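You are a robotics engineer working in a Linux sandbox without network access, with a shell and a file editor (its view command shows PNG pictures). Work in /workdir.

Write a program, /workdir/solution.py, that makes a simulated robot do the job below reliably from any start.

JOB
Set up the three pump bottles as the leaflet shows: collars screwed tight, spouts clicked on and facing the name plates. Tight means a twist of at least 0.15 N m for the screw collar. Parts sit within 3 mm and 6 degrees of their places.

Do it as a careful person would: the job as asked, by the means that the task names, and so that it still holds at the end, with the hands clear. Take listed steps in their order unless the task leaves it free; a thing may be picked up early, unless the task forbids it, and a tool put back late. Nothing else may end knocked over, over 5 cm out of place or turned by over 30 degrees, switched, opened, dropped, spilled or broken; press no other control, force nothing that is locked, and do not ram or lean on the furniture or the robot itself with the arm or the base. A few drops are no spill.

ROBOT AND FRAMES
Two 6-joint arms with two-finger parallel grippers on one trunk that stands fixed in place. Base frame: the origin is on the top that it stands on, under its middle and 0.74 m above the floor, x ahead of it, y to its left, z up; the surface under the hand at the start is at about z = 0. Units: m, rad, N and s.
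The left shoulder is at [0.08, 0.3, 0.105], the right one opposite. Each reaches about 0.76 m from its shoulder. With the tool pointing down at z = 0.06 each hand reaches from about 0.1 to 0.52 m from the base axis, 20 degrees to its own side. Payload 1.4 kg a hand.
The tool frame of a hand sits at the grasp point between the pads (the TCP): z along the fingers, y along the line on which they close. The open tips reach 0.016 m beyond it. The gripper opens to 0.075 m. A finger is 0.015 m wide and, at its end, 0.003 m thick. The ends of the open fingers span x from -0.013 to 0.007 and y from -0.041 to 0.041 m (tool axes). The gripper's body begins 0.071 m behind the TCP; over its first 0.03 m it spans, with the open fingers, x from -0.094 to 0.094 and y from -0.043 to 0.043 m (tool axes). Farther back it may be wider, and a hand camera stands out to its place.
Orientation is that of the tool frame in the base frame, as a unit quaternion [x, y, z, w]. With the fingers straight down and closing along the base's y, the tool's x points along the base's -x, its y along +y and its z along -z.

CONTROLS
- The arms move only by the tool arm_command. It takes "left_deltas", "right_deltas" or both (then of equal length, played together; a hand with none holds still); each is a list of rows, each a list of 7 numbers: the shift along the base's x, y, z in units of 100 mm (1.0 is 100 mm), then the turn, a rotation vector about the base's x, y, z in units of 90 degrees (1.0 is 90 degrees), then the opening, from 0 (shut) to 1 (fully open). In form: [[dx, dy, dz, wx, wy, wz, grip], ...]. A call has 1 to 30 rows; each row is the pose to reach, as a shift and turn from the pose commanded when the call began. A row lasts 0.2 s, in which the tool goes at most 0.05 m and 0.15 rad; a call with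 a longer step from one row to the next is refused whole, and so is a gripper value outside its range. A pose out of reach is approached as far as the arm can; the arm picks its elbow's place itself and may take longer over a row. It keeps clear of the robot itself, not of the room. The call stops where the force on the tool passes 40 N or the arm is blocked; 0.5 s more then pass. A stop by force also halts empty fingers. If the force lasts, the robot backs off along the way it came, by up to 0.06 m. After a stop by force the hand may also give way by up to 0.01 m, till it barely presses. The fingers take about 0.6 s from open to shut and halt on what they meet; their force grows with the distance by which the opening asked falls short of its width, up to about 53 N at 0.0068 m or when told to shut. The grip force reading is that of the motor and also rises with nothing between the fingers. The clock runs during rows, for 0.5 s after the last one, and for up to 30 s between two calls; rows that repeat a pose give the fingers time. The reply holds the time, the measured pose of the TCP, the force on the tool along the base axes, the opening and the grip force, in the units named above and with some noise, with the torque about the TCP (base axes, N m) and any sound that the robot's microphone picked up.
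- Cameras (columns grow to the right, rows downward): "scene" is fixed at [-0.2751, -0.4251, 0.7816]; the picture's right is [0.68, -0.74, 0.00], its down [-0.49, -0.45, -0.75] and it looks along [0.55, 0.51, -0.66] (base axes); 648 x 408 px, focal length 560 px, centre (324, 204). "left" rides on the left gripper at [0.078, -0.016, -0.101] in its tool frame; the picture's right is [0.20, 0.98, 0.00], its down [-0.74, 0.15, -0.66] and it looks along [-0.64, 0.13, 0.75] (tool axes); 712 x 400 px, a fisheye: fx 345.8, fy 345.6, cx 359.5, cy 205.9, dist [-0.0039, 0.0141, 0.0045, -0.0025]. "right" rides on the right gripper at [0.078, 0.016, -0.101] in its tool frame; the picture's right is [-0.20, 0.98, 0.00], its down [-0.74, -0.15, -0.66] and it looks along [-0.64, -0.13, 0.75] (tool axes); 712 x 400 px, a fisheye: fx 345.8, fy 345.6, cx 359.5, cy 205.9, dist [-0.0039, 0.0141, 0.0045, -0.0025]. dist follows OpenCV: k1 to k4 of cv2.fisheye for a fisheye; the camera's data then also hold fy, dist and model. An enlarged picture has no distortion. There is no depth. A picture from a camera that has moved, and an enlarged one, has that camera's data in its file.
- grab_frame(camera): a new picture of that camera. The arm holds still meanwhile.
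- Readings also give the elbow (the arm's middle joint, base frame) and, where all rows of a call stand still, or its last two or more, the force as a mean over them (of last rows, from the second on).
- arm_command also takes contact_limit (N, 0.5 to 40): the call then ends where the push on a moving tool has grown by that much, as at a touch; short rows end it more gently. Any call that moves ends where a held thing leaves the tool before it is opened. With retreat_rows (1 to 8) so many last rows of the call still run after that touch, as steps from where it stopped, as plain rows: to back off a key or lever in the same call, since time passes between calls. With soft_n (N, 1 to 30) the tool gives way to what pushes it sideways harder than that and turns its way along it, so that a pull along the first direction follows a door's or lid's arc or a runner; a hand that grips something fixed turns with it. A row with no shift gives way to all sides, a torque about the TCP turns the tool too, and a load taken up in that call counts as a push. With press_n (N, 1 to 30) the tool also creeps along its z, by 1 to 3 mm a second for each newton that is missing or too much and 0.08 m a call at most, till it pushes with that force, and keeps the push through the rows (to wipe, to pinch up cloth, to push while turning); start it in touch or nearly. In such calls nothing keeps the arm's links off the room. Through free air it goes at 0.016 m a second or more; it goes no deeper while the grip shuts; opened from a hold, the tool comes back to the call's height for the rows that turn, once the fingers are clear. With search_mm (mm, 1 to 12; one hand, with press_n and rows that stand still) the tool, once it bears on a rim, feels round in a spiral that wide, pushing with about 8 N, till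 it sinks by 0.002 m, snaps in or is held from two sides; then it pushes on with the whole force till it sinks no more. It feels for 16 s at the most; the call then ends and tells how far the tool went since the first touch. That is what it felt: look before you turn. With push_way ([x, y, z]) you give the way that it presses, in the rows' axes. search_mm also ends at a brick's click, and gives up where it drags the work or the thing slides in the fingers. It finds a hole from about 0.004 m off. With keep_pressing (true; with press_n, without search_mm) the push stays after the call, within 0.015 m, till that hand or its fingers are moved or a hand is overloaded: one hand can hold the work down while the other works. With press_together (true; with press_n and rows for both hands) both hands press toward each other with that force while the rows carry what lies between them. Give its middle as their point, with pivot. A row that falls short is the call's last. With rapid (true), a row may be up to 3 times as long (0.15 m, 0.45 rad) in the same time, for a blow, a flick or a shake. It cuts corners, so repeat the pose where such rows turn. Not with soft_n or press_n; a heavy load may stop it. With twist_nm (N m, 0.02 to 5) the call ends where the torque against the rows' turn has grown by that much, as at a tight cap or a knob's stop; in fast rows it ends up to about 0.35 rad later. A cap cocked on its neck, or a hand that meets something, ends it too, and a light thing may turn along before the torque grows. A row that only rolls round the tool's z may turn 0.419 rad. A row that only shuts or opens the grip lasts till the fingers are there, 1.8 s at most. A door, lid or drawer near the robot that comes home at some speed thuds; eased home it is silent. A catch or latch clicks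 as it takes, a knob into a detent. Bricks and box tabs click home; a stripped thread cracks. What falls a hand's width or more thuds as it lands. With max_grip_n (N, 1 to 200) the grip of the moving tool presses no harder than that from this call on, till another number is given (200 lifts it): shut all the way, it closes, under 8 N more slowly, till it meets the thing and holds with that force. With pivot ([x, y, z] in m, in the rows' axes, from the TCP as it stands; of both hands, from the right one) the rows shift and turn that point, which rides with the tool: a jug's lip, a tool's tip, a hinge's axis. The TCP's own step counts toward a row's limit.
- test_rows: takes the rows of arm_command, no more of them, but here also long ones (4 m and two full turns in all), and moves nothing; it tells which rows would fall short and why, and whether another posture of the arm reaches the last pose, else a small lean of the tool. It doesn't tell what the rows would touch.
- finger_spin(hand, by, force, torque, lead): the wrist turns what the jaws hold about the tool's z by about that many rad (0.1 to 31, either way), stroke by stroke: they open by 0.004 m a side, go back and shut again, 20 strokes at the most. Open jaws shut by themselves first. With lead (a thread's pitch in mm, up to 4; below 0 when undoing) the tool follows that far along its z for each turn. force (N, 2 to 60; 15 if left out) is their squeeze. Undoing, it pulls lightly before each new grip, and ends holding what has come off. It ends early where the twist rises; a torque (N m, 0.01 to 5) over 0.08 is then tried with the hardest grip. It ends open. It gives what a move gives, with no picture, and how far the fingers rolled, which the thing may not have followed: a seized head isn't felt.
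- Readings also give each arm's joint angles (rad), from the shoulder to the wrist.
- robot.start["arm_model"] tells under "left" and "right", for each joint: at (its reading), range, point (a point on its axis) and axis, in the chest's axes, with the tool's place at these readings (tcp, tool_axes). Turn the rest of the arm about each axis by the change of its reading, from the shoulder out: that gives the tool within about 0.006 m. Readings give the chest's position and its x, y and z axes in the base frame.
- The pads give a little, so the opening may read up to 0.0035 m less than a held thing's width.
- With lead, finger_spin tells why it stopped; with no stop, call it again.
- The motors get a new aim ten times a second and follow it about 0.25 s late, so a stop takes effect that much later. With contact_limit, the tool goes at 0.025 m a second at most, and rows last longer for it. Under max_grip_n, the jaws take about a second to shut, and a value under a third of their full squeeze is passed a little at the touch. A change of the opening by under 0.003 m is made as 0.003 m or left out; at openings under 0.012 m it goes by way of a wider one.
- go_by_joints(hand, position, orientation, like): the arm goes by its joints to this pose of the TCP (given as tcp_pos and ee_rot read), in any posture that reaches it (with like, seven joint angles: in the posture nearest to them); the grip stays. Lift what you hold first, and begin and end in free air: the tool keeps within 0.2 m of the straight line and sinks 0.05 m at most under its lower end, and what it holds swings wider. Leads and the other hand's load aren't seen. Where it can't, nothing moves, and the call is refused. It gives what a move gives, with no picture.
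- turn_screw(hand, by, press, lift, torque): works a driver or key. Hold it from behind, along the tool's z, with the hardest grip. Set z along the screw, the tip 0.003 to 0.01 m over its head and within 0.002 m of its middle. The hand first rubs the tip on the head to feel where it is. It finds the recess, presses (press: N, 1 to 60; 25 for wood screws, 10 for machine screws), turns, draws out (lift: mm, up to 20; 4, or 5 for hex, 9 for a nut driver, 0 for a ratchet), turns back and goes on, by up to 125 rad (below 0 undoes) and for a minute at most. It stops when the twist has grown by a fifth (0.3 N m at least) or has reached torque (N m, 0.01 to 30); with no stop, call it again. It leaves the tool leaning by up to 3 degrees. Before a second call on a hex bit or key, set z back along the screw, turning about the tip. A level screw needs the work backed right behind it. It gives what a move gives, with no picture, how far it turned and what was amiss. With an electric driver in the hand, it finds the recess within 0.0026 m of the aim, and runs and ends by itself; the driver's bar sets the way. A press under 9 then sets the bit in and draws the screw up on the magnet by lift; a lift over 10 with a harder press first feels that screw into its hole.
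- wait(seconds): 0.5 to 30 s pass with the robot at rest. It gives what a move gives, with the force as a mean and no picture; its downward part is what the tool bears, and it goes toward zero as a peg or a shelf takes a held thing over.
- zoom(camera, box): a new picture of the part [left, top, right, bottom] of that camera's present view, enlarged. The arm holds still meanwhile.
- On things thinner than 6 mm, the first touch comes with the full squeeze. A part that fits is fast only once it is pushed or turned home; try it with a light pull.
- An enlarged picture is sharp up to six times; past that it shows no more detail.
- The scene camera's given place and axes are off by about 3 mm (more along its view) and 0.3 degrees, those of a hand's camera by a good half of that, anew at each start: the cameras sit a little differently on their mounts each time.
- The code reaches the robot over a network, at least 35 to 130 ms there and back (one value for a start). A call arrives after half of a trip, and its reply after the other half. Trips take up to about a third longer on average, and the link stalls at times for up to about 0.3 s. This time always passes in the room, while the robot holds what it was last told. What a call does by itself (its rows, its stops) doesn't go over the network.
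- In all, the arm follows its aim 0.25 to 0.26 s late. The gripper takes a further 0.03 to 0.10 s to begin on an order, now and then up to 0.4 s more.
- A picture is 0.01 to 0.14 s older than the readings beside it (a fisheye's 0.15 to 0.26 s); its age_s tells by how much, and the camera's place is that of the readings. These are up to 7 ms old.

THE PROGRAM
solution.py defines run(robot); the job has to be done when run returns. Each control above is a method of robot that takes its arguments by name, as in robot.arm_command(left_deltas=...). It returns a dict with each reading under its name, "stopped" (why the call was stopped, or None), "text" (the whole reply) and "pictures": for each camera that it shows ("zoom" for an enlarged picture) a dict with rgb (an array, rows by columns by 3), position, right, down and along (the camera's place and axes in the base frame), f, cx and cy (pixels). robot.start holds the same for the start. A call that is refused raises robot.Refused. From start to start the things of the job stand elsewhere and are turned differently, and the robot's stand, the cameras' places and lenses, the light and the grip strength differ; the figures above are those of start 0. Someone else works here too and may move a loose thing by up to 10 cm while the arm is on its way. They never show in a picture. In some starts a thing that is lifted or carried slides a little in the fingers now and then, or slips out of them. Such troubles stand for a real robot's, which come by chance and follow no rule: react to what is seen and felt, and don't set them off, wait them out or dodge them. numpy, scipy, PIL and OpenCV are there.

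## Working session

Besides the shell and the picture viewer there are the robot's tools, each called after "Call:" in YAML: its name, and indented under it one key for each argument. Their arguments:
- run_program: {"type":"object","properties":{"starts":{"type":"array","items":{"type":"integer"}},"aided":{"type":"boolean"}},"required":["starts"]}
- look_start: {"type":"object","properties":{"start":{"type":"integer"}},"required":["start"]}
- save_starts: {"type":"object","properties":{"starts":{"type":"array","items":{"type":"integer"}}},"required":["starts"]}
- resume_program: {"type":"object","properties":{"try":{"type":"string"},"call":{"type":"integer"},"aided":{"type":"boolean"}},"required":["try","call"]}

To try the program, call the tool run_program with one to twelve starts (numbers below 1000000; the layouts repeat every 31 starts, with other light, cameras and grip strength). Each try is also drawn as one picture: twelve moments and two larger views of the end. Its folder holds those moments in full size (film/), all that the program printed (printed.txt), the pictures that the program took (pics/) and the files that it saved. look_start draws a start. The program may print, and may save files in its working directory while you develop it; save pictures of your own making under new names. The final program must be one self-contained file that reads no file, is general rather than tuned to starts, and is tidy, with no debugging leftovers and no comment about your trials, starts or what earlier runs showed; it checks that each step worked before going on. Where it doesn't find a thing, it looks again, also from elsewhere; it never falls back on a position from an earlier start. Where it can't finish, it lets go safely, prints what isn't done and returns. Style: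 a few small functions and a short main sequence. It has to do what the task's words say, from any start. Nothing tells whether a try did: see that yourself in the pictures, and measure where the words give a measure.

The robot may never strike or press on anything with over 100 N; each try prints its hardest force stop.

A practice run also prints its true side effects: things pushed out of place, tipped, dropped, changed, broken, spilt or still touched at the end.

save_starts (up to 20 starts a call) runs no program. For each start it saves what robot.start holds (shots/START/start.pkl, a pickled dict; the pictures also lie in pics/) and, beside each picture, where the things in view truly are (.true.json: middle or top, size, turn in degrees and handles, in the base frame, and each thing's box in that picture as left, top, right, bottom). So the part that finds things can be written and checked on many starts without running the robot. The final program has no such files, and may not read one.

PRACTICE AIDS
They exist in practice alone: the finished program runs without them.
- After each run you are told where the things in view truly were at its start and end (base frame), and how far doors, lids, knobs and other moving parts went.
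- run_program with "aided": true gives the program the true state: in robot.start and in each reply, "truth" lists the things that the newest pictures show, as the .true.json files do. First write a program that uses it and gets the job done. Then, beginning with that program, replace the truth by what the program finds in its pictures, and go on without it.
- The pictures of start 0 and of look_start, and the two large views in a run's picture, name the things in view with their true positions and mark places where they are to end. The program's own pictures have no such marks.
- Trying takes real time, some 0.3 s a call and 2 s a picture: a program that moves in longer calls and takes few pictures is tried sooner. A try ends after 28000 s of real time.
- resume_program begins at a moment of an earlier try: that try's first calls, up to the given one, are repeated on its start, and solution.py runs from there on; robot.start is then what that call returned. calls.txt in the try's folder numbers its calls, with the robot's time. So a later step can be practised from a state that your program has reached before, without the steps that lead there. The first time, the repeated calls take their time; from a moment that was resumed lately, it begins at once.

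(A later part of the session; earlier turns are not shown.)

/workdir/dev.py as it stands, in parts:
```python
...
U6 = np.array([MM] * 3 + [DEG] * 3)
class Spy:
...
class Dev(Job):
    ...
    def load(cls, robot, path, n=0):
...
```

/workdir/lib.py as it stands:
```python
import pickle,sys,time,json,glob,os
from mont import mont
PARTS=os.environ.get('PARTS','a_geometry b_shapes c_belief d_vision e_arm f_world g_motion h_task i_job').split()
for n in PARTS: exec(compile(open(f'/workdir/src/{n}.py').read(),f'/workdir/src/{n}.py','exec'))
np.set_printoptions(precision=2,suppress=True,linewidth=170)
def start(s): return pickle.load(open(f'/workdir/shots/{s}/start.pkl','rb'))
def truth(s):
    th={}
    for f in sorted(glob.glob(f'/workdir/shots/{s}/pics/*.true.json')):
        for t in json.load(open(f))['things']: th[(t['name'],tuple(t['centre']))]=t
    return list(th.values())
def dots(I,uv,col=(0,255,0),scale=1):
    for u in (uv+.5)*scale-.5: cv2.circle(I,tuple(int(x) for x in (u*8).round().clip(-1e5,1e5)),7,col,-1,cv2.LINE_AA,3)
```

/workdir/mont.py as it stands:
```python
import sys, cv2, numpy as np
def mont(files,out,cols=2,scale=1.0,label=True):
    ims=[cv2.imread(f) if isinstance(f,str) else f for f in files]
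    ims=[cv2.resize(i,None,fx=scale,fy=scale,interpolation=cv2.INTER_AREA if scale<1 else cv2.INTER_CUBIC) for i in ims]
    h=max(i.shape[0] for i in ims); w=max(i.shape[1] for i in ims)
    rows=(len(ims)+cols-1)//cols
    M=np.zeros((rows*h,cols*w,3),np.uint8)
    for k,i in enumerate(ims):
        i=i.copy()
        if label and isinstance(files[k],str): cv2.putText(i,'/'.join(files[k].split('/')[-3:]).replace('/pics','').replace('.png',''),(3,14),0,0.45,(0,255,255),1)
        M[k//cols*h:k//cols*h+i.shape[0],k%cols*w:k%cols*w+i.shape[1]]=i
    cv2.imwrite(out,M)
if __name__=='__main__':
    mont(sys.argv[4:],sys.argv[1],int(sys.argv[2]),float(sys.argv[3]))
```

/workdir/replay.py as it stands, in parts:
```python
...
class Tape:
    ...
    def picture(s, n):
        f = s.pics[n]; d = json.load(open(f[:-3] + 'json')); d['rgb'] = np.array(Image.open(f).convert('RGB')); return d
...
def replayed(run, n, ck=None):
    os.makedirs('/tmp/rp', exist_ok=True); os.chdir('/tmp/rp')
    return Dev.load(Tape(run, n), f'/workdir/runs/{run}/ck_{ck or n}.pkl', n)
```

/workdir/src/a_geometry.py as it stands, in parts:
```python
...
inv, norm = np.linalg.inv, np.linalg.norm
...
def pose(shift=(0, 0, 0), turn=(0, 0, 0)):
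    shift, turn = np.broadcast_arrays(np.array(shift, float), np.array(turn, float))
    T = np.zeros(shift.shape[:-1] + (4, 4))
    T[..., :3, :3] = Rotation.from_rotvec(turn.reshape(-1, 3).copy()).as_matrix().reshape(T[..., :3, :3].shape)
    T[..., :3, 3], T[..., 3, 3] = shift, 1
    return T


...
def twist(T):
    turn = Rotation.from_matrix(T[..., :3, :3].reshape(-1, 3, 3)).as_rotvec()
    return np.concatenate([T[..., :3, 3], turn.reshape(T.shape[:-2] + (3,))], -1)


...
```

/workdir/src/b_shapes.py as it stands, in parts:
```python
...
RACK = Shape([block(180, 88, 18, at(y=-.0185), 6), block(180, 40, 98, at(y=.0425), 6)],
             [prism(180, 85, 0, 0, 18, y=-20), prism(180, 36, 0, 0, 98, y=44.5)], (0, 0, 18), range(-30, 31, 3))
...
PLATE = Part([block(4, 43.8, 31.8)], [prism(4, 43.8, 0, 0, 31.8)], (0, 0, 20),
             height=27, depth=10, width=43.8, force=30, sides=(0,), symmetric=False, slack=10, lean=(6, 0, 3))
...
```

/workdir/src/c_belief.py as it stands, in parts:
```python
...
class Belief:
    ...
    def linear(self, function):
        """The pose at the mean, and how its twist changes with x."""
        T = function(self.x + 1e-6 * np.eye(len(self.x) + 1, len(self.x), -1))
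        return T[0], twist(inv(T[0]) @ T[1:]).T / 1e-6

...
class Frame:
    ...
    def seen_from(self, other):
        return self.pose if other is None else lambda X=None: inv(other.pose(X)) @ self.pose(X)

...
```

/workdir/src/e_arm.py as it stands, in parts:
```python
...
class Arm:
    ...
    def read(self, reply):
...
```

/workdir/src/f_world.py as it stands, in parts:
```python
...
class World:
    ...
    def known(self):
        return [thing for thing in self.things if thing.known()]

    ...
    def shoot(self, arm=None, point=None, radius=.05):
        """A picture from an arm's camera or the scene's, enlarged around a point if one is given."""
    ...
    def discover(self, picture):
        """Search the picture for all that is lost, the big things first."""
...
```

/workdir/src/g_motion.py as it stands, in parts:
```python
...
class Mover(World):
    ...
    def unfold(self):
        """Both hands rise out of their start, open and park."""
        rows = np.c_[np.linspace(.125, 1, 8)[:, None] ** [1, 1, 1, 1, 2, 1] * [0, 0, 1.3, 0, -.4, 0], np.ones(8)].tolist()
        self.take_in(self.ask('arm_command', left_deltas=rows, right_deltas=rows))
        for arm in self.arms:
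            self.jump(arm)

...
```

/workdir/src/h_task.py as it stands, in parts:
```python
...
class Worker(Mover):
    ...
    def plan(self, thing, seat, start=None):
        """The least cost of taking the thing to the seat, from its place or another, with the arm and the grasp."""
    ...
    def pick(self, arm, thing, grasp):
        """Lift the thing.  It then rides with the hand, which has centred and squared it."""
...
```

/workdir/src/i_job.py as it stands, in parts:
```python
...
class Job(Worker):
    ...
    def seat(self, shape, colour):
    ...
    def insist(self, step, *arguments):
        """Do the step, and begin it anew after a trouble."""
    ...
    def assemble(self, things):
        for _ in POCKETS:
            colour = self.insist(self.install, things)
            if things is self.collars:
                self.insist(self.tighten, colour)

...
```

```bash
cd /workdir && cat replay.py && ls runs/033_start8/pics | tail -5 && sed -n '/^ 629 /,/^ 650 /p' runs/033_start8/printed.txt | cut -c1-170; python3 - <<'E'
import cv2, glob, numpy as np
I=[cv2.imread(f'/workdir/runs/033_start8/o{n:04d}.jpg') for n in (640, 644, 825)]
print([i.shape for i in I if i is not None])
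E
ls runs/033_start8/o06[34]*
```

```text
"""replay of a run's log: from replay import *; w = replayed('029_start0', 67)"""
import pickle, glob, json, os, sys
from lib import *
exec(compile(open('/workdir/dev.py').read(), '/workdir/dev.py', 'exec'))
def watchdog(s=0): pass
from PIL import Image
class Tape:
    Refused = RuntimeError
    def __init__(s, run, n):
        d = f'/workdir/runs/{run}'; s.L = {e[0]: e for e in pickle.load(open(d + '/log.pkl', 'rb'))}; s.n = n
        pics = [f for f in sorted(glob.glob(d + '/pics/*.png'), key=lambda f: int(os.path.basename(f).split('_')[0])) if not os.path.basename(f).startswith('000')]
        calls = [k for k, e in s.L.items() if e[1] in ('zoom', 'grab_frame')]
        s.pics = dict(zip(calls[::-1], pics[::-1])); s.start = None
    def picture(s, n):
        f = s.pics[n]; d = json.load(open(f[:-3] + 'json')); d['rgb'] = np.array(Image.open(f).convert('RGB')); return d
    def __getattr__(s, name):
        def call(**k):
            s.n += 1; _, was, k0, r = s.L[s.n]; assert was == name, (s.n, was, name)
            r = dict(r, text='')
            if name in ('zoom', 'grab_frame'): r['pictures'] = {'zoom' if name == 'zoom' else k['camera']: s.picture(s.n)}
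            return r
        return call
def replayed(run, n, ck=None):
    os.makedirs('/tmp/rp', exist_ok=True); os.chdir('/tmp/rp')
    return Dev.load(Tape(run, n), f'/workdir/runs/{run}/ck_{ck or n}.pkl', n)
894_zoom.png
898_left.json
898_left.png
901_scene.json
901_scene.png
 629   look l w [-0.2 -0.5 -0.   0.   0.1 -0. ] tr73 fi86 fi89 tr98 ra91 bo88 bo72 bo88 pu85 pu31? co94 co89 co67 sp0? sp58 na79 na92
 629 1157.8   SITS name plate [-0.6 -0.8  0.2  0.1 -0.   0.2] | TRUE [303.  59.  38.] foot 22 yaw -90 tilt 0 est [306.  68.]
 629 1157.8 CHECKPOINT 629
 629 1157.8 STEP install
 629 1157.8 PICK name plate [488. 253.   8.] left tilt 42 cpu 256
 631   look l w [ 0.3 -0.8 -0.1  0.1  0.  -0. ] tr66? fi88 fi94 ra88 na81
 632   look l z [ 0.1 -0.   0.1  0.1  0.   0.1] fi100 fi100 ra79 na98
 634   look l w [-1.6  0.3 -0.6 -0.   0.   0. ] tr73? fi82 fi97 ra76 na39 ~na84 na84
 637   look l w [-0.4 -0.1  0.2  0.   0.   0. ] tr83? fi81 fi97 ra75 na87
 638 1172.2   clasp [ 1.2  0.2  0.5 -0.3 -0.5  0.4] w 43.9
 640 1174.6   SLID name plate [-0.7 -0.3 -0.8 -0.4  5.2  0.5] | TRUE [485. 243.  68.] foot 52 yaw -84 tilt 0 est [496. 253.]
 640   look l z [ 1.5 -0.2  0.4  0.   0.1  0. ] fi92 fi96 ra82 na85
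 642   look l w [ 0.2 -0.7 -0.4 -0.1  0.1  0. ] tr74 fi86 fi96 tr99 ra89 bo91 bo85 bo80 pu77 pu39? co45! co76 co67 sp51 sp80 na92 na92 na76
 643   look l z [ 0.2 -0.1 -0.1  0.   0.   0.1] fi90 fi98 tr93 bo83 bo75 pu42? co53 co64 co77 sp59 sp61 na98 na80
 645   look s z  tr90 bo41? na27?
 646   look l z [ 0.5 -0.2 -0.2  0.  -0.   0.2] fi90 fi98 tr97 bo85 bo95 pu57 pu34? co89 co57 co86 sp20! sp72 na98 na85
 649   look l z [-0.9  0.4 -0.2  0.1 -0.  -0.1] fi90 fi98 tr91 bo81 bo84 pu44? pu45? co85 co62 co79 sp18! sp70 na100 na81
 649 1188.1   lined [0. 0.] [ 0.8 -0.3  4.3 -0.   0.7  0.1] | TRUE [296. -15.  54.] foot 38 yaw -90 tilt 9 est [308.  -6.]
 652   look l z [ 0.3 -0.1  0.4  0.1  0.  -0. ] fi91 fi98 tr95 bo96 bo81 pu43? pu52 co79 co88 sp18! sp76 na100 na83
 654   look s z  tr95 bo41? na25?
 655   look l z [ 0.6  0.1  0.2 -0.1 -0.1  0.1] fi91 fi97 tr91 bo76 bo79 pu65 pu52 co85 co94 sp21! sp77 na96 na81
 657   look l z [-0.5  0.1 -0.  -0.  -0.   0. ] fi90 fi100 tr97 bo88 bo79 pu67 pu69 co70 co79 sp28! sp81 na93 na86
 657 1199.0   lined [0. 0.] [ 0.1 -1.1  5.8 -0.6 -0.8  0.4] | TRUE [295. -16.  57.] foot 40 yaw -89 tilt 11 est [307.  -7.]
 660   look l z [-0.  -0.2  0.   0.1  0.1 -0.1] fi89 fi100 tr91 bo83 bo78 pu53 pu45? co67 co93 sp23! sp80 na93 na85
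 662   look s z  tr90 bo41? na14?
 663   look l z [ 0.5 -0.4 -0.4 -0.  -0.   0.1] fi90 fi99 tr99 bo71 bo89 pu72 pu52 co89 co94 sp22! sp83 na94 na63 ~na85 na63
 666   look l z [-0.1 -0.1  0.   0.1  0.  -0. ] fi90 fi99 tr98 bo73 bo79 pu54 pu62 co77 co85 sp25! sp67 na98 na84
 666 1211.3   lined [1. 0.] [-1.2 -0.9  5.1 -1.   1.1  0.9] | TRUE [294. -15.  56.] foot 39 yaw -89 tilt 10 est [306.  -7.]
 669   look l z [-0.1  0.3 -0.1 -0.   0.  -0. ] fi90 fi99 tr97 bo84 bo77 pu48? pu72 co70 co94 sp23! sp78 na98 na77
 671   look s z  tr84 bo47? na23?
 672   look l z [ 0.3  0.1 -0.  -0.1 -0.1  0.1] fi89 fi99 tr95 bo81 bo75 pu65 pu52 co80 co91 sp23! sp77 na98 na86
 679   look l z [-0.  -0.5 -0.1  0.   0.   0. ] fi90 fi99 tr97 bo77 bo71 pu46? pu48? co73 co97 sp21! sp81 na100 na84
 685   look l z [ 0.  -0.2 -0.2 -0.  -0.   0. ] fi91 fi99 tr97 bo69 bo68 pu50 pu45? co67 co97 sp28! sp75 na100 na86
 685 1238.8   lined [-1.  0.] [ 1.2 -0.9  4.5 -0.1 -0.1  1.5] | TRUE [296. -16.  55.] foot 39 yaw -88 tilt 12 est [308.  -7.]
 688   look l z [ 0.   0.3  0.2  0.1  0.  -0.1] fi90 fi99 tr96 bo72 bo79 pu38? pu41? co70 co97 sp26! sp78 na98 na77
 690   look s z  tr91 bo47? na21?
 691   look l z [ 0.1  0.   0.1 -0.   0.   0.1] fi90 fi99 tr97 bo88 bo77 pu72 pu62 co74 co94 sp29! sp81 na98 na84
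 695   look l z [ 0.  -0.2 -0.2  0.  -0.   0. ] fi91 fi98 tr97 bo81 bo77 pu59 pu62 co81 co97 sp31! sp76 na98 na80
 695 1252.6   lined [0. 1.] [ 0.3 -2.2  5.  -0.6  0.5  0.8] | TRUE [296. -17.  56.] foot 39 yaw -89 tilt 11 est [307.  -8.]
 698   look l z [-0.1  0.2  0.1  0.   0.  -0.1] fi89 fi99 tr95 bo83 bo80 pu50 pu48? co78 co93 sp24! sp81 na93 na78
 700   look s z  tr92 bo47? na17?
 701   look l z [ 0.2 -0.5 -0.2  0.  -0.1  0.1] fi91 fi98 tr98 bo73 bo79 pu65 pu55 co74 co94 sp25! sp83 na96 na82
 704   look l z [ 0.1  0.5  0.2 -0.  -0.  -0. ] fi91 fi98 tr93 bo92 bo82 pu50 pu62 co67 co93 sp25! sp77 na98 na84
 707   look l z [-0.2 -0.3 -0.1 -0.  -0.   0. ] fi92 fi99 tr98 bo92 bo74 pu63 pu59 co78 co90 sp25! sp86 na96 na85
 708 1271.0   lined [ 0. -1.] [ 0.4  0.2  4.3  0.8  0.9 -0.3] | TRUE [296. -16.  53.] foot 37 yaw -90 tilt 12 est [307.  -6.]
 711   look l z [ 0.4 -0.4 -0.5  0.1 -0.  -0.1] fi92 fi99 tr98 bo92 bo66 pu50 pu59 co71 co97 sp27! sp86 na98 na79
 713   look s z  tr88 bo53 na23?
 714   look l z [-0.3  0.4  0.4 -0.  -0.   0.1] fi91 fi98 tr94 bo92 bo79 pu52 pu62 co68 co97 sp27! sp74 na100 na85
 716   look l z [ 0.1 -0.  -0.1 -0.  -0.   0. ] fi91 fi100 tr97 bo81 bo76 pu46? pu45? co90 co100 sp26! sp74 na93 na84
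 716 1280.9   lined [2. 0.] [-1.1 -1.2  5.  -0.1  3.1  0.3] | TRUE [295. -17.  55.] foot 39 yaw -89 tilt 12 est [307.  -7.]
 719   look l z [ 0.1 -0.5 -0.3  0.1  0.  -0. ] fi92 fi100 tr96 bo84 bo66 pu50 pu38? co78 co97 sp28! sp84 na96 na77
 721   look s z  tr88 bo47? co77 na25?
 722   look l z [ 0.1  0.4  0.3 -0.1 -0.1  0.1] fi89 fi99 tr95 bo86 bo78 pu38? pu50 co67 co83 sp42! sp83 na100 na72 ~na87 na72
 727   look l z [-0.1 -0.   0.1 -0.  -0.1  0. ] fi90 fi98 tr96 bo90 bo72 pu35? pu37? co67 co90 sp42! sp83 na98 na88
 731   look l z [ 0.1  0.5  0.3 -0.   0.  -0.1] fi90 fi98 tr94 bo89 bo62 pu36? pu33? co63 co79 sp37! sp89 na100 na88
 732 1304.7   lined [-2.  0.] [ 2.4 -1.   2.4 -0.   2.8  1.5] | TRUE [300. -16.  54.] foot 38 yaw -89 tilt 17 est [310.  -7.]
 735   look l z [-0.1 -0.5  0.   0.1  0.1 -0. ] fi90 fi98 tr96 bo92 bo74 pu38? pu32? co74 co89 sp51 sp90 na100 na81
 737   look s z  tr95 bo41? co100
 738   look l z [-0.2  0.2 -0.2 -0.1 -0.   0.2] fi90 fi98 tr91 bo100 bo93 bo79 pu33? pu40? co79 co82 sp75 sp90 na100 na82
 740   look l z [-0.  -0.   0.1 -0.   0.  -0. ] fi89 fi98 tr90 bo92 bo87 bo79 pu37? pu35? co71 co82 sp79 sp93 na97 na87
 740 1314.8   lined [1. 1.] [-0.9 -2.   5.4 -0.8 -0.5  0.4] | TRUE [297. -17.  54.] foot 39 yaw -90 tilt 22 est [305.  -8.]
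 743   look l z [ 0.2 -0.2  0.2  0.1  0.1 -0.1] fi89 fi97 tr97 bo92 bo96 bo86 pu43? pu32? co86 co85 sp57 sp93 na100 na84
 743 1319.9   entered [-0.4 -0.1 -3.8  2.   0.8  1.2] | TRUE [298. -16.  45.] foot 29 yaw -89 tilt 22 est [306.  -7.]
 745   look l z [ 0.  -0.2 -0.2  0.  -0.   0.1] fi89 fi97 tr100 bo92 bo87 bo89 pu32? pu8? co83 co73 sp65 sp83 na100 na81
 747   look l z [-0.3  0.7  0.4  0.1  0.  -0.1] fi88 fi97 tr99 bo85 bo96 bo90 pu37? pu54 co88 co100 sp68 sp94 na90 na81
 749   look l z [-0.5 -0.6 -0.3  0.  -0.  -0. ] fi89 fi97 tr90 bo86 bo83 bo97 pu30? pu9? co91 co84 sp79 sp93 na90 na85
 751   look l z [ 0.2 -0.2 -0.3  0.   0.1 -0.1] fi88 fi97 tr100 bo85 bo92 bo83 pu52 pu26? co92 co92 sp79 sp94 na100 na88
 753   look l z [-0.3  0.4 -0.2  0.   0.  -0.2] fi89 fi97 tr100 bo79 bo96 bo93 pu33? pu4? co92 co81 sp80 sp87 na100 na84
 753 1334.5   lowered [-2.3 -0.9  7.9 -0.7  1.8  0.7] lag [-0.2  4.3  3.4 -1.3 -3.1 -2. ] F [-6.  1. 21.] w 43.6
Trouble: the name plate does not go down
 753 1334.5   RECOVER ['run:1497', 'insist:1587', 'install:1402', 'lower:1568']
       ODD blue square bottle [354. 134.  60.] foot 8 yaw -2 tilt 0 off 11
       ODD white pump [355. -16.  86.] foot 24 yaw 62 tilt 0 off 11
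       ODD blue name plate [303. 134.  38.] foot 22 yaw -90 tilt 0 off 10
       ODD cream square bottle [354.  59.  60.] foot 8 yaw 178 tilt 0 off 11
       ODD white pump [354.  60.  86.] foot 24 yaw 68 tilt 0 off 10
       ODD cream name plate [303.  59.  38.] foot 22 yaw -90 tilt 0 off 10
       ODD red square bottle [354. -16.  60.] foot 8 yaw -2 tilt 0 off 11
       ODD white pump [354. 134.  86.] foot 24 yaw 61 tilt 0 off 11
       ODD red name plate [298. -16.  45.] foot 29 yaw -90 tilt 24 off 12
       ODD screw collar [354. -16. 109.] foot 100 yaw 154 tilt 0 off 11
       ODD screw collar [354.  59. 109.] foot 100 yaw -93 tilt 0 off 11
       ODD screw collar [354. 134. 109.] foot 100 yaw -42 tilt 0 off 11
       ODD bottle caddy [340.  59.  17.] foot 0 yaw -90 tilt 0 off 11
 756 1339.1   SLID name plate [-1.7 -0.1 -0.4  0.3 -5.4 -0.4] | TRUE [295. -18.  88.] foot 73 yaw -91 tilt 24 est [301.  -8.]
 756   look l z [ 0.4  0.4  0.4 -0.1 -0.1  0.3] fi86 fi97 tr97 bo92 bo90 pu60 pu62 pu67 co67 co100 sp81 sp33! sp84 na92 na92
Trouble: out of reach
 756 1339.1   RECOVER ['run:1633', 'assemble:1461', 'insist:1448', 'move:1298']
       ODD blue square bottle [354. 134.  60.] foot 8 yaw -2 tilt 0 off 11
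       ODD white pump [355. -16.  86.] foot 24 yaw 62 tilt 0 off 11
       ODD blue name plate [303. 134.  38.] foot 22 yaw -90 tilt 0 off 10
       ODD cream square bottle [354.  59.  60.] foot 8 yaw 178 tilt 0 off 11
       ODD white pump [354.  60.  86.] foot 24 yaw 68 tilt 0 off 10
       ODD cream name plate [303.  59.  38.] foot 22 yaw -90 tilt 0 off 10
       ODD red square bottle [354. -16.  60.] foot 8 yaw -2 tilt 0 off 11
       ODD white pump [354. 133.  86.] foot 24 yaw 61 tilt 0 off 12
       ODD red name plate [295. -18.  88.] foot 73 yaw -91 tilt 24 off 11
       ODD screw collar [354. -16. 109.] foot 100 yaw 154 tilt 0 off 11
       ODD screw collar [354.  59. 109.] foot 100 yaw -93 tilt 0 off 11
       ODD screw collar [354. 134. 109.] foot 100 yaw -42 tilt 0 off 11
       ODD bottle caddy [340.  59.  17.] foot 0 yaw -90 tilt 0 off 11
 758   look l z [-0.2  0.   0.1  0.  -0.   0. ] fi87 fi97 bo92 bo100 pu97 co92 co91 sp79 sp55 na88
Trouble: out of reach
 758 1342.4   RECOVER ['run:1633', 'assemble:1461', 'insist:1448', 'move:1298']
       ODD blue square bottle [354. 134.  60.] foot 8 yaw -2 tilt 0 off 11
       ODD white pump [355. -16.  86.] foot 24 yaw 62 tilt 0 off 11
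       ODD blue name plate [303. 134.  38.] foot 22 yaw -90 tilt 0 off 10
       ODD cream square bottle [354.  59.  60.] foot 8 yaw 178 tilt 0 off 11
       ODD white pump [354.  60.  86.] foot 24 yaw 68 tilt 0 off 10
       ODD cream name plate [303.  59.  38.] foot 22 yaw -90 tilt 0 off 10
       ODD red square bottle [354. -16.  60.] foot 8 yaw -2 tilt 0 off 11
       ODD white pump [354. 133.  86.] foot 24 yaw 61 tilt 0 off 12
       ODD red name plate [295. -18. 130.] foot 114 yaw -91 tilt 23 off 12
       ODD screw collar [354. -16. 109.] foot 100 yaw 154 tilt 0 off 11
       ODD screw collar [354.  59. 109.] foot 100 yaw -93 tilt 0 off 11
       ODD screw collar [354. 134. 109.] foot 100 yaw -42 tilt 0 off 11
       ODD bottle caddy [340.  59.  17.] foot 0 yaw -90 tilt 0 off 11
 761   look l z [ 0.1 -0.4  0.1  0.  -0.1  0.1] fi87 fi97 bo64 bo100 pu62 pu70 co86 co74 sp53 sp86 na90
 763   look l w [-0.   1.   0.1 -0.   0.   0.1] tr83 fi86 fi97 tr93 ra83 bo94 bo97 bo96 pu60 pu33? co87 co77 co76 sp88 sp89 na100 na92 na67
 764   look l z [ 0.  -0.2  0.  -0.   0.1 -0. ] fi87 fi98 tr96 bo100 bo89 bo96 pu50 pu44? co80 co77 co90 sp90 sp84 na100 na79
 766   look s z  tr72 bo35? co46? na40?
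 767   look l z [ 0.4 -0.5  0.   0.1  0.   0. ] fi87 fi96 tr84 bo92 bo96 bo92 pu33? pu12? co75 co79 sp71 sp92 na93 na85
 772   look l z [ 0.1  0.1 -0.6 -0.  -0.1  0.1] fi87 fi97 tr90 bo100 bo89 bo75 pu43? pu4? co73 co71 sp67 sp90 na100 na69 ~na84 na69
 772 1361.4   lined [0. 0.] [-0.3 -0.5  3.6 -1.6  0.4  1.2] | TRUE [300. -16.  53.] foot 37 yaw -90 tilt 18 est [306.  -6.]
 775   look l z [-0.3  0.5  0.3  0.1  0.1 -0.1] fi87 fi97 tr88 bo93 bo96 bo93 pu33? pu44? co86 co89 sp57 sp91 na100 na71 ~na88 na71
 777   look s z  tr73 bo35? co46? na33?
 778   look l z [ 0.1 -0.4 -0.1  0.  -0.   0.1] fi87 fi96 tr86 bo92 bo94 bo92 pu30? pu15? co78 co75 sp72 sp92 na100 na82
 778 1369.7   lined [0. 0.] [-0.3 -1.2  3.9  0.  -0.5  0. ] | TRUE [300. -17.  53.] foot 37 yaw -92 tilt 18 est [306.  -7.]
 781   look l z [ 0.1  0.3  0.2  0.   0.  -0.1] fi87 fi96 tr94 bo92 bo96 bo92 pu41? pu27? co82 co81 sp55 sp92 na96 na72 ~na91 na72
 783   look s z  tr77 bo41? co46? na58
 784   look l z [ 0.4 -0.5 -0.3 -0.  -0.   0.1] fi87 fi97 tr74 bo91 bo96 pu35? pu15? co81 co56 sp69 sp92 na96 na87
 786   look l z [-0. -0. -0.  0.  0.  0.] fi87 fi97 tr90 bo94 bo93 pu32? pu23? co72 co71 sp75 sp89 na100 na94
 786 1380.8   lined [1. 0.] [-1.2 -0.7  5.   0.6 -2.   0.5] | TRUE [298. -16.  54.] foot 38 yaw -92 tilt 18 est [305.  -7.]
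 789   look l z [ 0.  -0.  -0.   0.   0.  -0.1] fi87 fi95 tr94 bo92 bo93 bo75 pu39? pu19? co89 co74 sp61 sp91 na100 na82
 791   look s z  tr72 bo35? co46? na33?
 792   look l z [-0.   0.1 -0.1  0.  -0.1  0.1] fi87 fi97 tr98 bo90 bo76 pu48? pu27? co88 co82 sp57 sp87 na96 na83
 798   look l z [-0.1 -0.3 -0.3  0.1 -0.1  0.1] fi87 fi95 tr99 bo90 bo85 pu29? pu15? co78 co93 sp61 sp94 na100 na85
 798 1397.8   lined [-1.  0.] [ 1.  -1.4  4.9 -0.7 -0.2  0.7] | TRUE [301. -17.  54.] foot 38 yaw -92 tilt 16 est [308.  -7.]
 801   look l z [-0.1  0.7  0.3  0.   0.1 -0.1] fi87 fi97 tr86 bo87 bo81 pu43? pu31? co89 co85 sp42! sp91 na96 na78
 803   look s z  tr73 bo29? co46? na33?
 804   look l z [ 0.4 -0.4 -0.2 -0.   0.   0.1] fi87 fi96 tr94 bo90 bo96 pu44? pu42? co71 co93 sp57 sp88 na100 na81
 809   look l z [-0.2  0.1 -0.2 -0.  -0.1  0. ] fi87 fi96 tr99 bo92 bo90 bo92 pu37? pu23? co79 co90 sp57 sp88 na100 na83
 809 1413.3   lined [0. 1.] [ 0.4 -1.7  5.4 -1.2  0.1  1. ] | TRUE [300. -17.  55.] foot 38 yaw -91 tilt 16 est [307.  -7.]
 812   look l z [ 0.1  0.3  0.3  0.   0.1 -0.1] fi87 fi95 tr94 bo92 bo92 bo89 pu40? pu31? co84 co74 sp44! sp92 na97 na77
 814   look s z  tr73 bo29? co54
 815   look l z [ 0.2 -0.7 -0.2 -0.  -0.   0.1] fi87 fi95 tr91 bo92 bo93 bo97 pu37? pu19? co84 co81 sp46! sp90 na100 na77
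 819   look l z [-0.1  0.9  0.3 -0.   0.  -0.1] fi87 fi95 tr79 bo100 bo90 bo72 pu33? pu27? co79 co81 sp54 sp92 na100 na93
 822   look l z [-0.  -0.5 -0.   0.  -0.   0.1] fi87 fi95 tr87 bo92 bo97 bo91 pu23? pu19? co80 co79 sp60 sp90 na97 na83
 822 1431.1   lined [ 0. -1.] [ 0.4  0.2  2.6 -0.3 -2.3  1.3] | TRUE [300. -15.  52.] foot 36 yaw -91 tilt 16 est [306.  -6.]
 825   look l z [-0.   0.3  0.  -0.   0.  -0.1] fi87 fi97 tr100 bo92 bo92 bo78 pu43? pu27? co74 co81 sp43! sp90 na100 na86
 825 1436.3   entered [-0.9  0.6 -4.   0.7 -1.4  1.4] | TRUE [300. -15.  46.] foot 29 yaw -91 tilt 16 est [305.  -6.]
 827   look l z [-0.5 -0.3 -0.3  0.  -0.1  0. ] fi87 fi96 tr95 bo92 bo96 bo79 pu36? pu12? co75 co78 sp46! sp90 na100 na72
 829   look l z [ 0.5 -0.1  0.   0.1  0.1 -0.1] fi87 fi97 tr100 bo93 bo96 bo85 pu33? pu29? co86 co85 sp60 sp95 na100 na86
 831   look l z [-0.1 -0.1 -0.3 -0.   0.  -0. ] fi87 fi96 tr100 bo86 bo79 bo92 pu37? pu12? co91 co77 sp64 sp95 na100 na86
 833   look l z [-0.2  0.6 -0.1 -0.  -0.2 -0.1] fi87 fi96 tr82 bo85 bo87 bo75 pu27? pu4? co81 co58 sp60 sp94 na100 na88
 835   look l z [-0.3  0.1 -0.  -0.  -0.1 -0.1] fi86 fi96 tr89 bo100 bo91 bo89 pu31? pu17? co82 co69 sp58 sp93 na97 na85
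 835 1450.3   lowered [-1.7 -0.8  4.6 -0.2 -0.6  1. ] lag [-0.9  3.2  2.9  1.5 -6.9 -1.5] F [-7. -2. 16.] w 43.2
 839   look l w [ 0.2 -0.6 -0.   0.1 -0.   0.2] tr84 fi88 fi96 tr96 ra89 bo94 bo92 bo92 pu67 pu69 pu67 co91 co93 co83 sp79 sp57 sp80 na94 na92 na100
 839 1455.8   SITS name plate [-0.7 -0.3 -0.8  0.   0.3  0.3] | TRUE [302. -16.  38.] foot 22 yaw -90 tilt 6 est [306.  -6.]
 839 1455.8 CHECKPOINT 839
 839 1455.8 STEP withdraw
 840 1462.3 CHECKPOINT 840
The three pump bottles are set up.
FINAL blue square bottle [354. 134.  60.] foot 8 yaw -2 tilt 0
FINAL white pump [355. -16.  86.] foot 24 yaw 62 tilt 0
FINAL blue name plate [303. 134.  38.] foot 22 yaw -90 tilt 0
FINAL cream square bottle [354.  59.  60.] foot 8 yaw 178 tilt 0
FINAL white pump [354.  60.  86.] foot 24 yaw 68 tilt 0
FINAL cream name plate [303.  58.  38.] foot 22 yaw -90 tilt 0
FINAL red square bottle [354. -16.  60.] foot 8 yaw -2 tilt 0
FINAL white pump [354. 133.  86.] foot 24 yaw 61 tilt 0
FINAL red name plate [302. -16.  38.] foot 22 yaw -90 tilt 6
FINAL screw collar [354. -16. 109.] foot 100 yaw 154 tilt 0
FINAL pump spout [340. -15. 149.] foot 138 yaw -91 tilt 0
FINAL screw collar [354.  59. 109.] foot 100 yaw -93 tilt 0
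FINAL pump spout [340. 133. 149.] foot 138 yaw -89 tilt 0
FINAL screw collar [354. 134. 109.] foot 100 yaw -42 tilt 0
FINAL pump spout [340.  60. 149.] foot 138 yaw -90 tilt 0
 841 1462.3 END cpu 317 real 2288





























































[(712, 712, 3), (712, 712, 3)]
runs/033_start8/o0631.jpg
runs/033_start8/o0632.jpg
runs/033_start8/o0634.jpg
runs/033_start8/o0637.jpg
runs/033_start8/o0640.jpg
runs/033_start8/o0642.jpg
runs/033_start8/o0643.jpg
runs/033_start8/o0645.jpg
runs/033_start8/o0646.jpg
runs/033_start8/o0649.jpg[ WARN:0@0.011] global loadsave.cpp:275 findDecoder imread_('/workdir/runs/033_start8/o0644.jpg'): can't open/read file: check file path/integrity
```

```bash
cd /workdir && cat > t_v.py <<'E'
from replay import *
import cv2
t = Tape('033_start8', 0)
out = []
for n in 640, 740:
    a = t.picture(n)['rgb'][..., ::-1]; b = cv2.imread(f'/workdir/runs/033_start8/o{n:04d}.jpg')
    a = np.clip(255 * (a / 255.) ** .7, 0, 255).astype(np.uint8)
    out.append(np.hstack([cv2.resize(x[200:500, 190:520], None, fx=2, fy=2, interpolation=cv2.INTER_CUBIC) for x in (a, b)]))
cv2.imwrite('/tmp/m.png', np.vstack(out))
E
python3 t_v.py
```

```text
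(no output)
```

View /tmp/m.png

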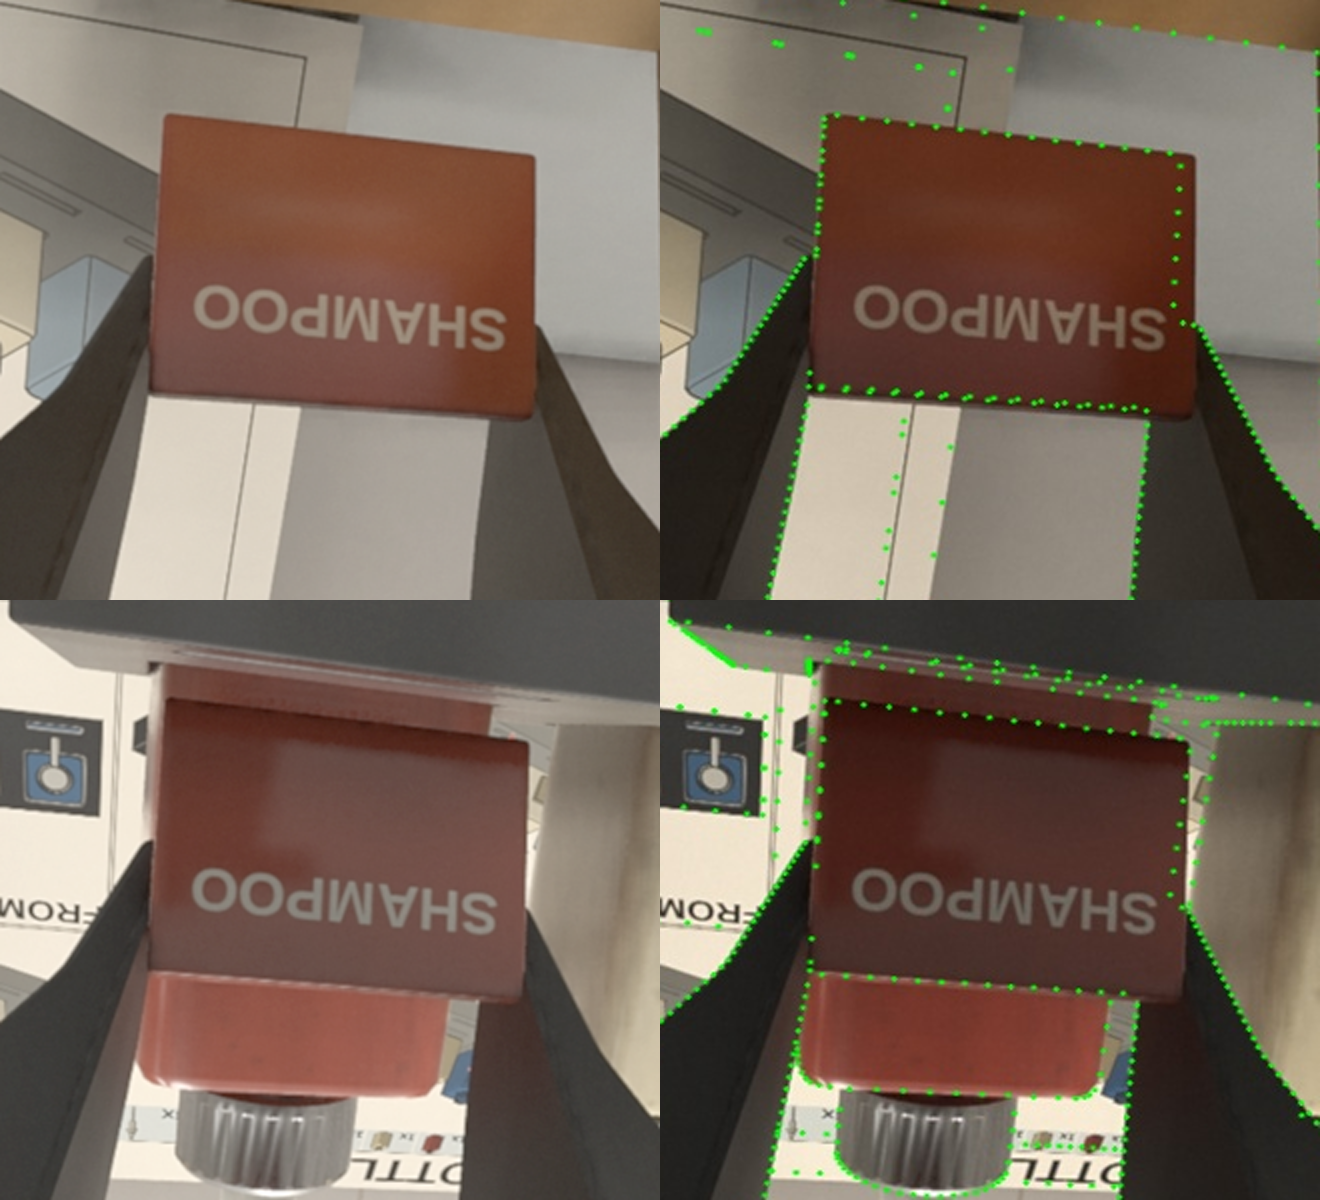

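```bash
cd /workdir && python3 - <<'E'
import cv2, numpy as np
I=[cv2.imread(f'/workdir/runs/033_start8/o{n:04d}.jpg') for n in (634, 637)]
I=[np.clip(255*(a/255.)**.7,0,255).astype(np.uint8) for a in I]
cv2.imwrite('/tmp/m.png', np.hstack([cv2.resize(a[40:300,220:500],None,fx=2.4,fy=2.4,interpolation=cv2.INTER_CUBIC) for a in I]))
E
```

```text
(no output)
```

View /tmp/m.png

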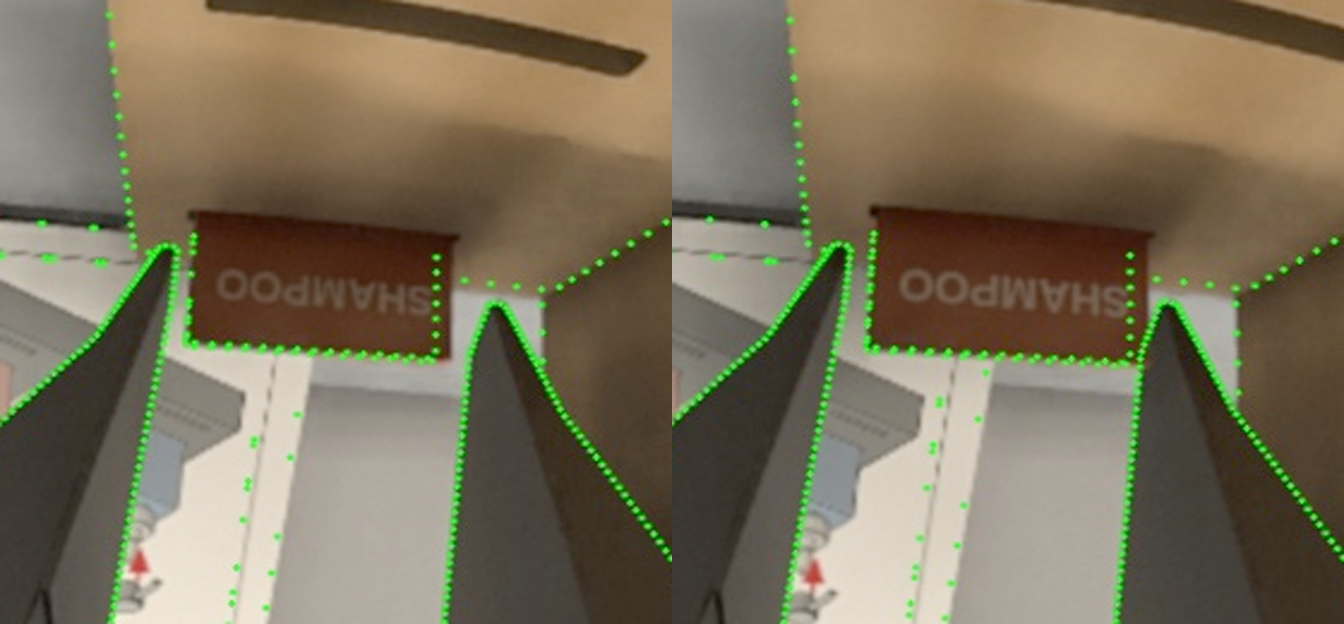

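```bash
cd /workdir && cat > t_r1.py <<'E'
from replay import *
w = replayed('033_start8', 629)
Dev.overlay = lambda s, p: None
_m = World.measure
def measure(s, picture, thing, slack=None):
    if thing.shape in (PLATE, RACK) and picture.arm and thing.parent is not s.tray and thing.known():
        T, J = s.belief.linear(thing.seen_from(picture)); S = J @ s.belief.P @ J.T
        r = _m(s, picture, thing, slack)
        T2 = thing.seen_from(picture)()
        print('     ', thing.name, 'sd', (np.sqrt(np.diag(S)) / U6).round(1), 'moved', (twist(inv(T) @ T2) / U6).round(1), 'in rack', (twist(thing.seen_from(s.rack)()) / U6).round(1) if thing.shape is PLATE else '')
        return r
    return _m(s, picture, thing, slack)
World.measure = measure
th = [p for p in w.plates if p.parent is w.rack][0]
c, arm, g = w.plan(th, w.seat(PLATE, 'red'))
try: w.pick(arm, th, g)
except Exception as e: print('EXC', repr(e))
E
python3 t_r1.py 2>&1 | cut -c1-200
```

```text
 629    0.0 PICK name plate [488. 253.   8.] left tilt 42 cpu 1
   [630 arm_command] 
      rack sd [0.3 0.2 0.1 0.1 0.1 0.1] moved [-0.2  0.1 -0.   0.  -0.   0. ] in rack 
      name plate sd [0.3 0.1 0.1 0.1 0.2 0.1] moved [ 0.4 -0.   0.1 -0.  -0.   0. ] in rack [ 61.2 -29.8   7.4  -0.6   2.2  -0.7]
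 631   look l w [ 0.3 -0.8 -0.1  0.1  0.  -0. ] tr66? fi88 fi94 ra88 na81
      rack sd [0.2 0.1 0.1 0.1 0.1 0.1] moved [-0.3 -0.1  0.1 -0.  -0.   0.1] in rack 
      name plate sd [0.2 0.1 0.1 0.1 0.2 0.1] moved [ 0.3  0.   0.1 -0.  -0.1  0. ] in rack [ 61.3 -29.8   7.4  -0.6   2.1  -0.8]
 632   look l z [ 0.1 -0.   0.1  0.1  0.   0.1] fi100 fi100 ra79 na98
   [633 arm_command] 
      rack sd [0.3 0.1 0.1 0.1 0.1 0.1] moved [-0.2 -0.1 -0.  -0.   0.   0. ] in rack 
      name plate sd [0.3 0.1 0.1 0.1 0.2 0.1] moved [11.1  0.6  0.4 -0.   0.1  0.4] in rack [ 72.4 -29.3   7.4  -0.6   2.2  -0.3]
 634   look l w [-1.6  0.3 -0.6 -0.   0.   0. ] tr73? fi82 fi97 ra76 na39 ~na84 na84
   [635 arm_command] 
   [636 arm_command] 
      rack sd [0.3 0.1 0.1 0.1 0.1 0.1] moved [-0.1 -0.1  0.  -0.   0.   0. ] in rack 
      name plate sd [0.7 0.2 0.1 0.1 0.3 1.7] moved [ 0.4  0.2 -0.  -0.   0.1  0.2] in rack [ 73.  -29.2   7.4  -0.6   2.3  -0.1]
 637   look l w [-0.4 -0.1  0.2  0.   0.   0. ] tr83? fi81 fi97 ra75 na87
   [638 arm_command] 
 638 1172.2   clasp [ 1.2  0.2  0.5 -0.3 -0.5  0.4] w 43.9
   [639 arm_command] 
```

```bash
cd /workdir && cp -r src old/src_033 && cat lib.py && cat > t_dump.py <<'E'
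# full deterministic replay; dumps every look with a held thing or a target
from replay import *
import io, contextlib as cl
run = sys.argv[1]
tape = Tape(run, 0)
tape.start = pickle.load(open(glob.glob(f'/workdir/runs/{run}/ck_*.pkl')[0], 'rb'))['start']
os.makedirs('/tmp/rp' + run, exist_ok=True); os.chdir('/tmp/rp' + run)
txt = open(f'/workdir/runs/{run}/printed.txt').read()
import re
snaps = {int(m.group(1)) for m in re.finditer(r'\[(\d+) arm_command\].*snap', txt)}
oor = {int(m.group(1)): m.group(2) for m in re.finditer(r'\[(\d+) arm_command\] (.*)', txt)}
_ga = Tape.__getattr__
def ga(s, name):
    f = _ga(s, name)
    def call(**k):
        r = f(**k); r['text'] = oor.get(s.n, ''); return r
    return call
Tape.__getattr__ = ga
data = []
Dev.overlay = lambda s, p: None
Dev.save = lambda s, n: None
Dev.finish = lambda s: None
_look = World.look
def look(s, arm=None, point=None, radius=.07, slacks={}):
    p = _look(s, arm, point, radius, slacks)
    data.append(dict(n=s.robot.n, file=tape.pics[s.robot.n], arm=arm and arm.name, zoom=point is not None, cam=p.pose(), tool=arm and arm.pose(), truth=s.robot.truth,
        held=[s.things.index(a.held) for a in s.arms if a.held], poses=[t.pose() if t.known() else None for t in s.things], found=[p.found.get(t) for t in s.things],
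        balls=np.vstack([a.balls(a.q, a.width) for a in s.arms]), width=arm and arm.width))
    return p
World.look = look
Job = Dev
import lib; lib.Job = Dev
try:
    with cl.redirect_stdout(open('out.txt', 'w')):
        job = Dev(Spy(tape))
        job.discover(job.shoot()); job.unfold(); job.insist(job.survey)
        for things in job.kinds: job.assemble(things)
except Exception as e: print(run, 'EXC', repr(e), tape.n)
pickle.dump(data, open(f'/tmp/data_{run}.pkl', 'wb')); print(run, 'done', tape.n, len(tape.L))
E
(for r in 033_start8 033_start5 033_start4; do timeout 900 python3 t_dump.py $r; done > /tmp/d1.txt 2>&1 &); (for r in 033_start2 033_start9; do timeout 900 python3 t_dump.py $r; done > /tmp/d2.txt 2>&1 &); sleep 20; cat /tmp/d1.txt /tmp/d2.txt; tail -2 /tmp/rp033_start8/out.txt | cut -c1-150
```

```text
import pickle,sys,time,json,glob,os
from mont import mont
PARTS=os.environ.get('PARTS','a_geometry b_shapes c_belief d_vision e_arm f_world g_motion h_task i_job').split()
for n in PARTS: exec(compile(open(f'/workdir/src/{n}.py').read(),f'/workdir/src/{n}.py','exec'))
np.set_printoptions(precision=2,suppress=True,linewidth=170)
def start(s): return pickle.load(open(f'/workdir/shots/{s}/start.pkl','rb'))
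def truth(s):
    th={}
    for f in sorted(glob.glob(f'/workdir/shots/{s}/pics/*.true.json')):
        for t in json.load(open(f))['things']: th[(t['name'],tuple(t['centre']))]=t
    return list(th.values())
def dots(I,uv,col=(0,255,0),scale=1):
    for u in (uv+.5)*scale-.5: cv2.circle(I,tuple(int(x) for x in (u*8).round().clip(-1e5,1e5)),7,col,-1,cv2.LINE_AA,3)
```

```bash
cd /workdir && cat x15.py; cat t_body3.py | head -40; tail -30 runs/031_start0/printed.txt | cut -c1-200 | head -12; cat /tmp/d1.txt /tmp/d2.txt; tail -1 /tmp/rp033_start8/out.txt | cut -c1-150
```

```text
def run(robot):
    w = Dev(Spy(robot)); w.unfold(); rng = np.random.default_rng(1); out = []
    for arm in w.arms:
        for i in range(260):
            while True:
                reach, swing, z, roll, tilt = rng.uniform([.09, -2.4, .01, -1.6, -.5], [.3, 2.4, .1, 1.6, .8])
                if i % 2: swing = -arm.side * rng.uniform(1, 2.4)
                if i % 4 == 3: roll = 0
                base = at(*arm.points[0, :2], yaw=swing)
                q = arm.ik(base @ at(reach, 0, z) @ pointing(0, tilt) @ at(yaw=roll)) if i % 3 else arm.ik(base @ at(reach, 0, z) @ pointing(roll, tilt))
                if arm.margin(q) > .05: break
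            via = np.r_[q[0], 0.5, 1.2, 1.0, np.pi / 2, 0]; via = PARKED.copy(); via[0] = q[0]
            mid = (via + q) / 2; mid[1] = via[1]
            path = np.vstack([np.linspace(PARKED, via, 8)[1:], np.linspace(via, mid, 4)[1:], np.linspace(mid, q, 6)[1:]])
            start, T = arm.fk(arm.command), arm.fk(path)
            rows = np.c_[(T - start)[:, :3, 3] * 10, twist(T @ inv(start))[:, 3:] / (90 * DEG), np.ones(len(path))].tolist()
            try: r = robot.test_rows(**{arm.name + '_deltas': rows}); text = r['text']
            except robot.Refused as e: text = 'REFUSED ' + str(e)
            out.append((arm.name, path, text))
            if i < 4: print(text[:500])
    pickle.dump((robot.start, out), open('probe.pkl', 'wb'))
from lib import *
st, out = pickle.load(open('runs/031_start0/probe.pkl', 'rb'))
arms = {n: Arm(Belief(), st, n) for n in ('left', 'right')}
rows = pickle.load(open('/tmp/body.pkl', 'rb'))
L = pickle.load(open('runs/030_start0/log.pkl', 'rb')); a = arms['left']
for n, name, k, r in L:
    if n in (225, 230, 253, 260, 287): a.read(r); rows.append(('left', a.q, 1, 0, a.balls(a.q, OPEN), a.fk(a.q)))
bad = np.array([r[2] for r in rows]) > 0; short = np.array([r[3] for r in rows]); B = np.array([r[4] for r in rows]); T = np.array([r[5] for r in rows])
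keep = ~bad | (short < .03); bad, short, B, T = bad[keep], short[keep], B[keep], T[keep]
def gap(mv):
    own = B[:, None, :7:2]
    return np.minimum(gaps(mv, POLE).min(-1), (norm(mv[:, :, None, :3] - own[..., :3], axis=-1) - own[..., 3] - mv[:, :, 3:]).min((1, 2)))
g0 = gap(B[:, 17:]); res = []
for x, y, z in itertools.product(range(-100, 41, 20), range(0, 71, 10), range(-140, -19, 20)):
    g1 = gap(placed(T, np.array([[x, y, z, 0], [x, -y, z, 0]]) * MM))
    for m in .012, .018, .024:
        left = bad & (g0 > m)
        R = g1[left].max()
        res.append((((np.minimum(g0 - m, g1 - R) < 0) & ~bad).sum(), x, y, z, m, round(R * 1e3), left.sum()))
print((~bad).sum(), bad.sum(), [((g0 < m) & ~bad).sum() for m in (.012, .018, .024)])
for r in sorted(res)[:12]: print(*r)
print([r for r in sorted(res) if r[2] == 0][:4])
every row is in reach
left hand would fall short: row 7, 8, 9, 10, 11, 12, 13, 14, 15 (row 7: the arm would meet the robot's body; short by 0.076 m and 0.297 rad; no clear posture reaches the last pose from here; it does w
every row is in reach
left hand would fall short: row 12, 13, 14, 15 (row 12: the arm would meet the robot's body; short by 0.014 m and 0.052 rad; no clear posture reaches the last pose from here; it does with the tool tur
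every row is in reach
right hand would fall short: row 7, 8, 9, 10, 11, 12, 13, 14, 15 (row 7: joint 4 at its end (1 is at the shoulder); short by 0.097 m and 4.869 rad; no clear posture reaches the last pose from here; it
every row is in reach
right hand would fall short: row 7, 8, 11, 12, 13, 14, 15 (row 7: the arm would meet the robot's body; short by 0.004 m and 0.017 rad; no clear posture reaches the last pose from here; it does with th
033_start8 EXC AssertionError((25, 'arm_command', 'zoom')) 25
033_start8 done 25 841
  24   48.2 identify [419. -87.  16.] ['spout']
```

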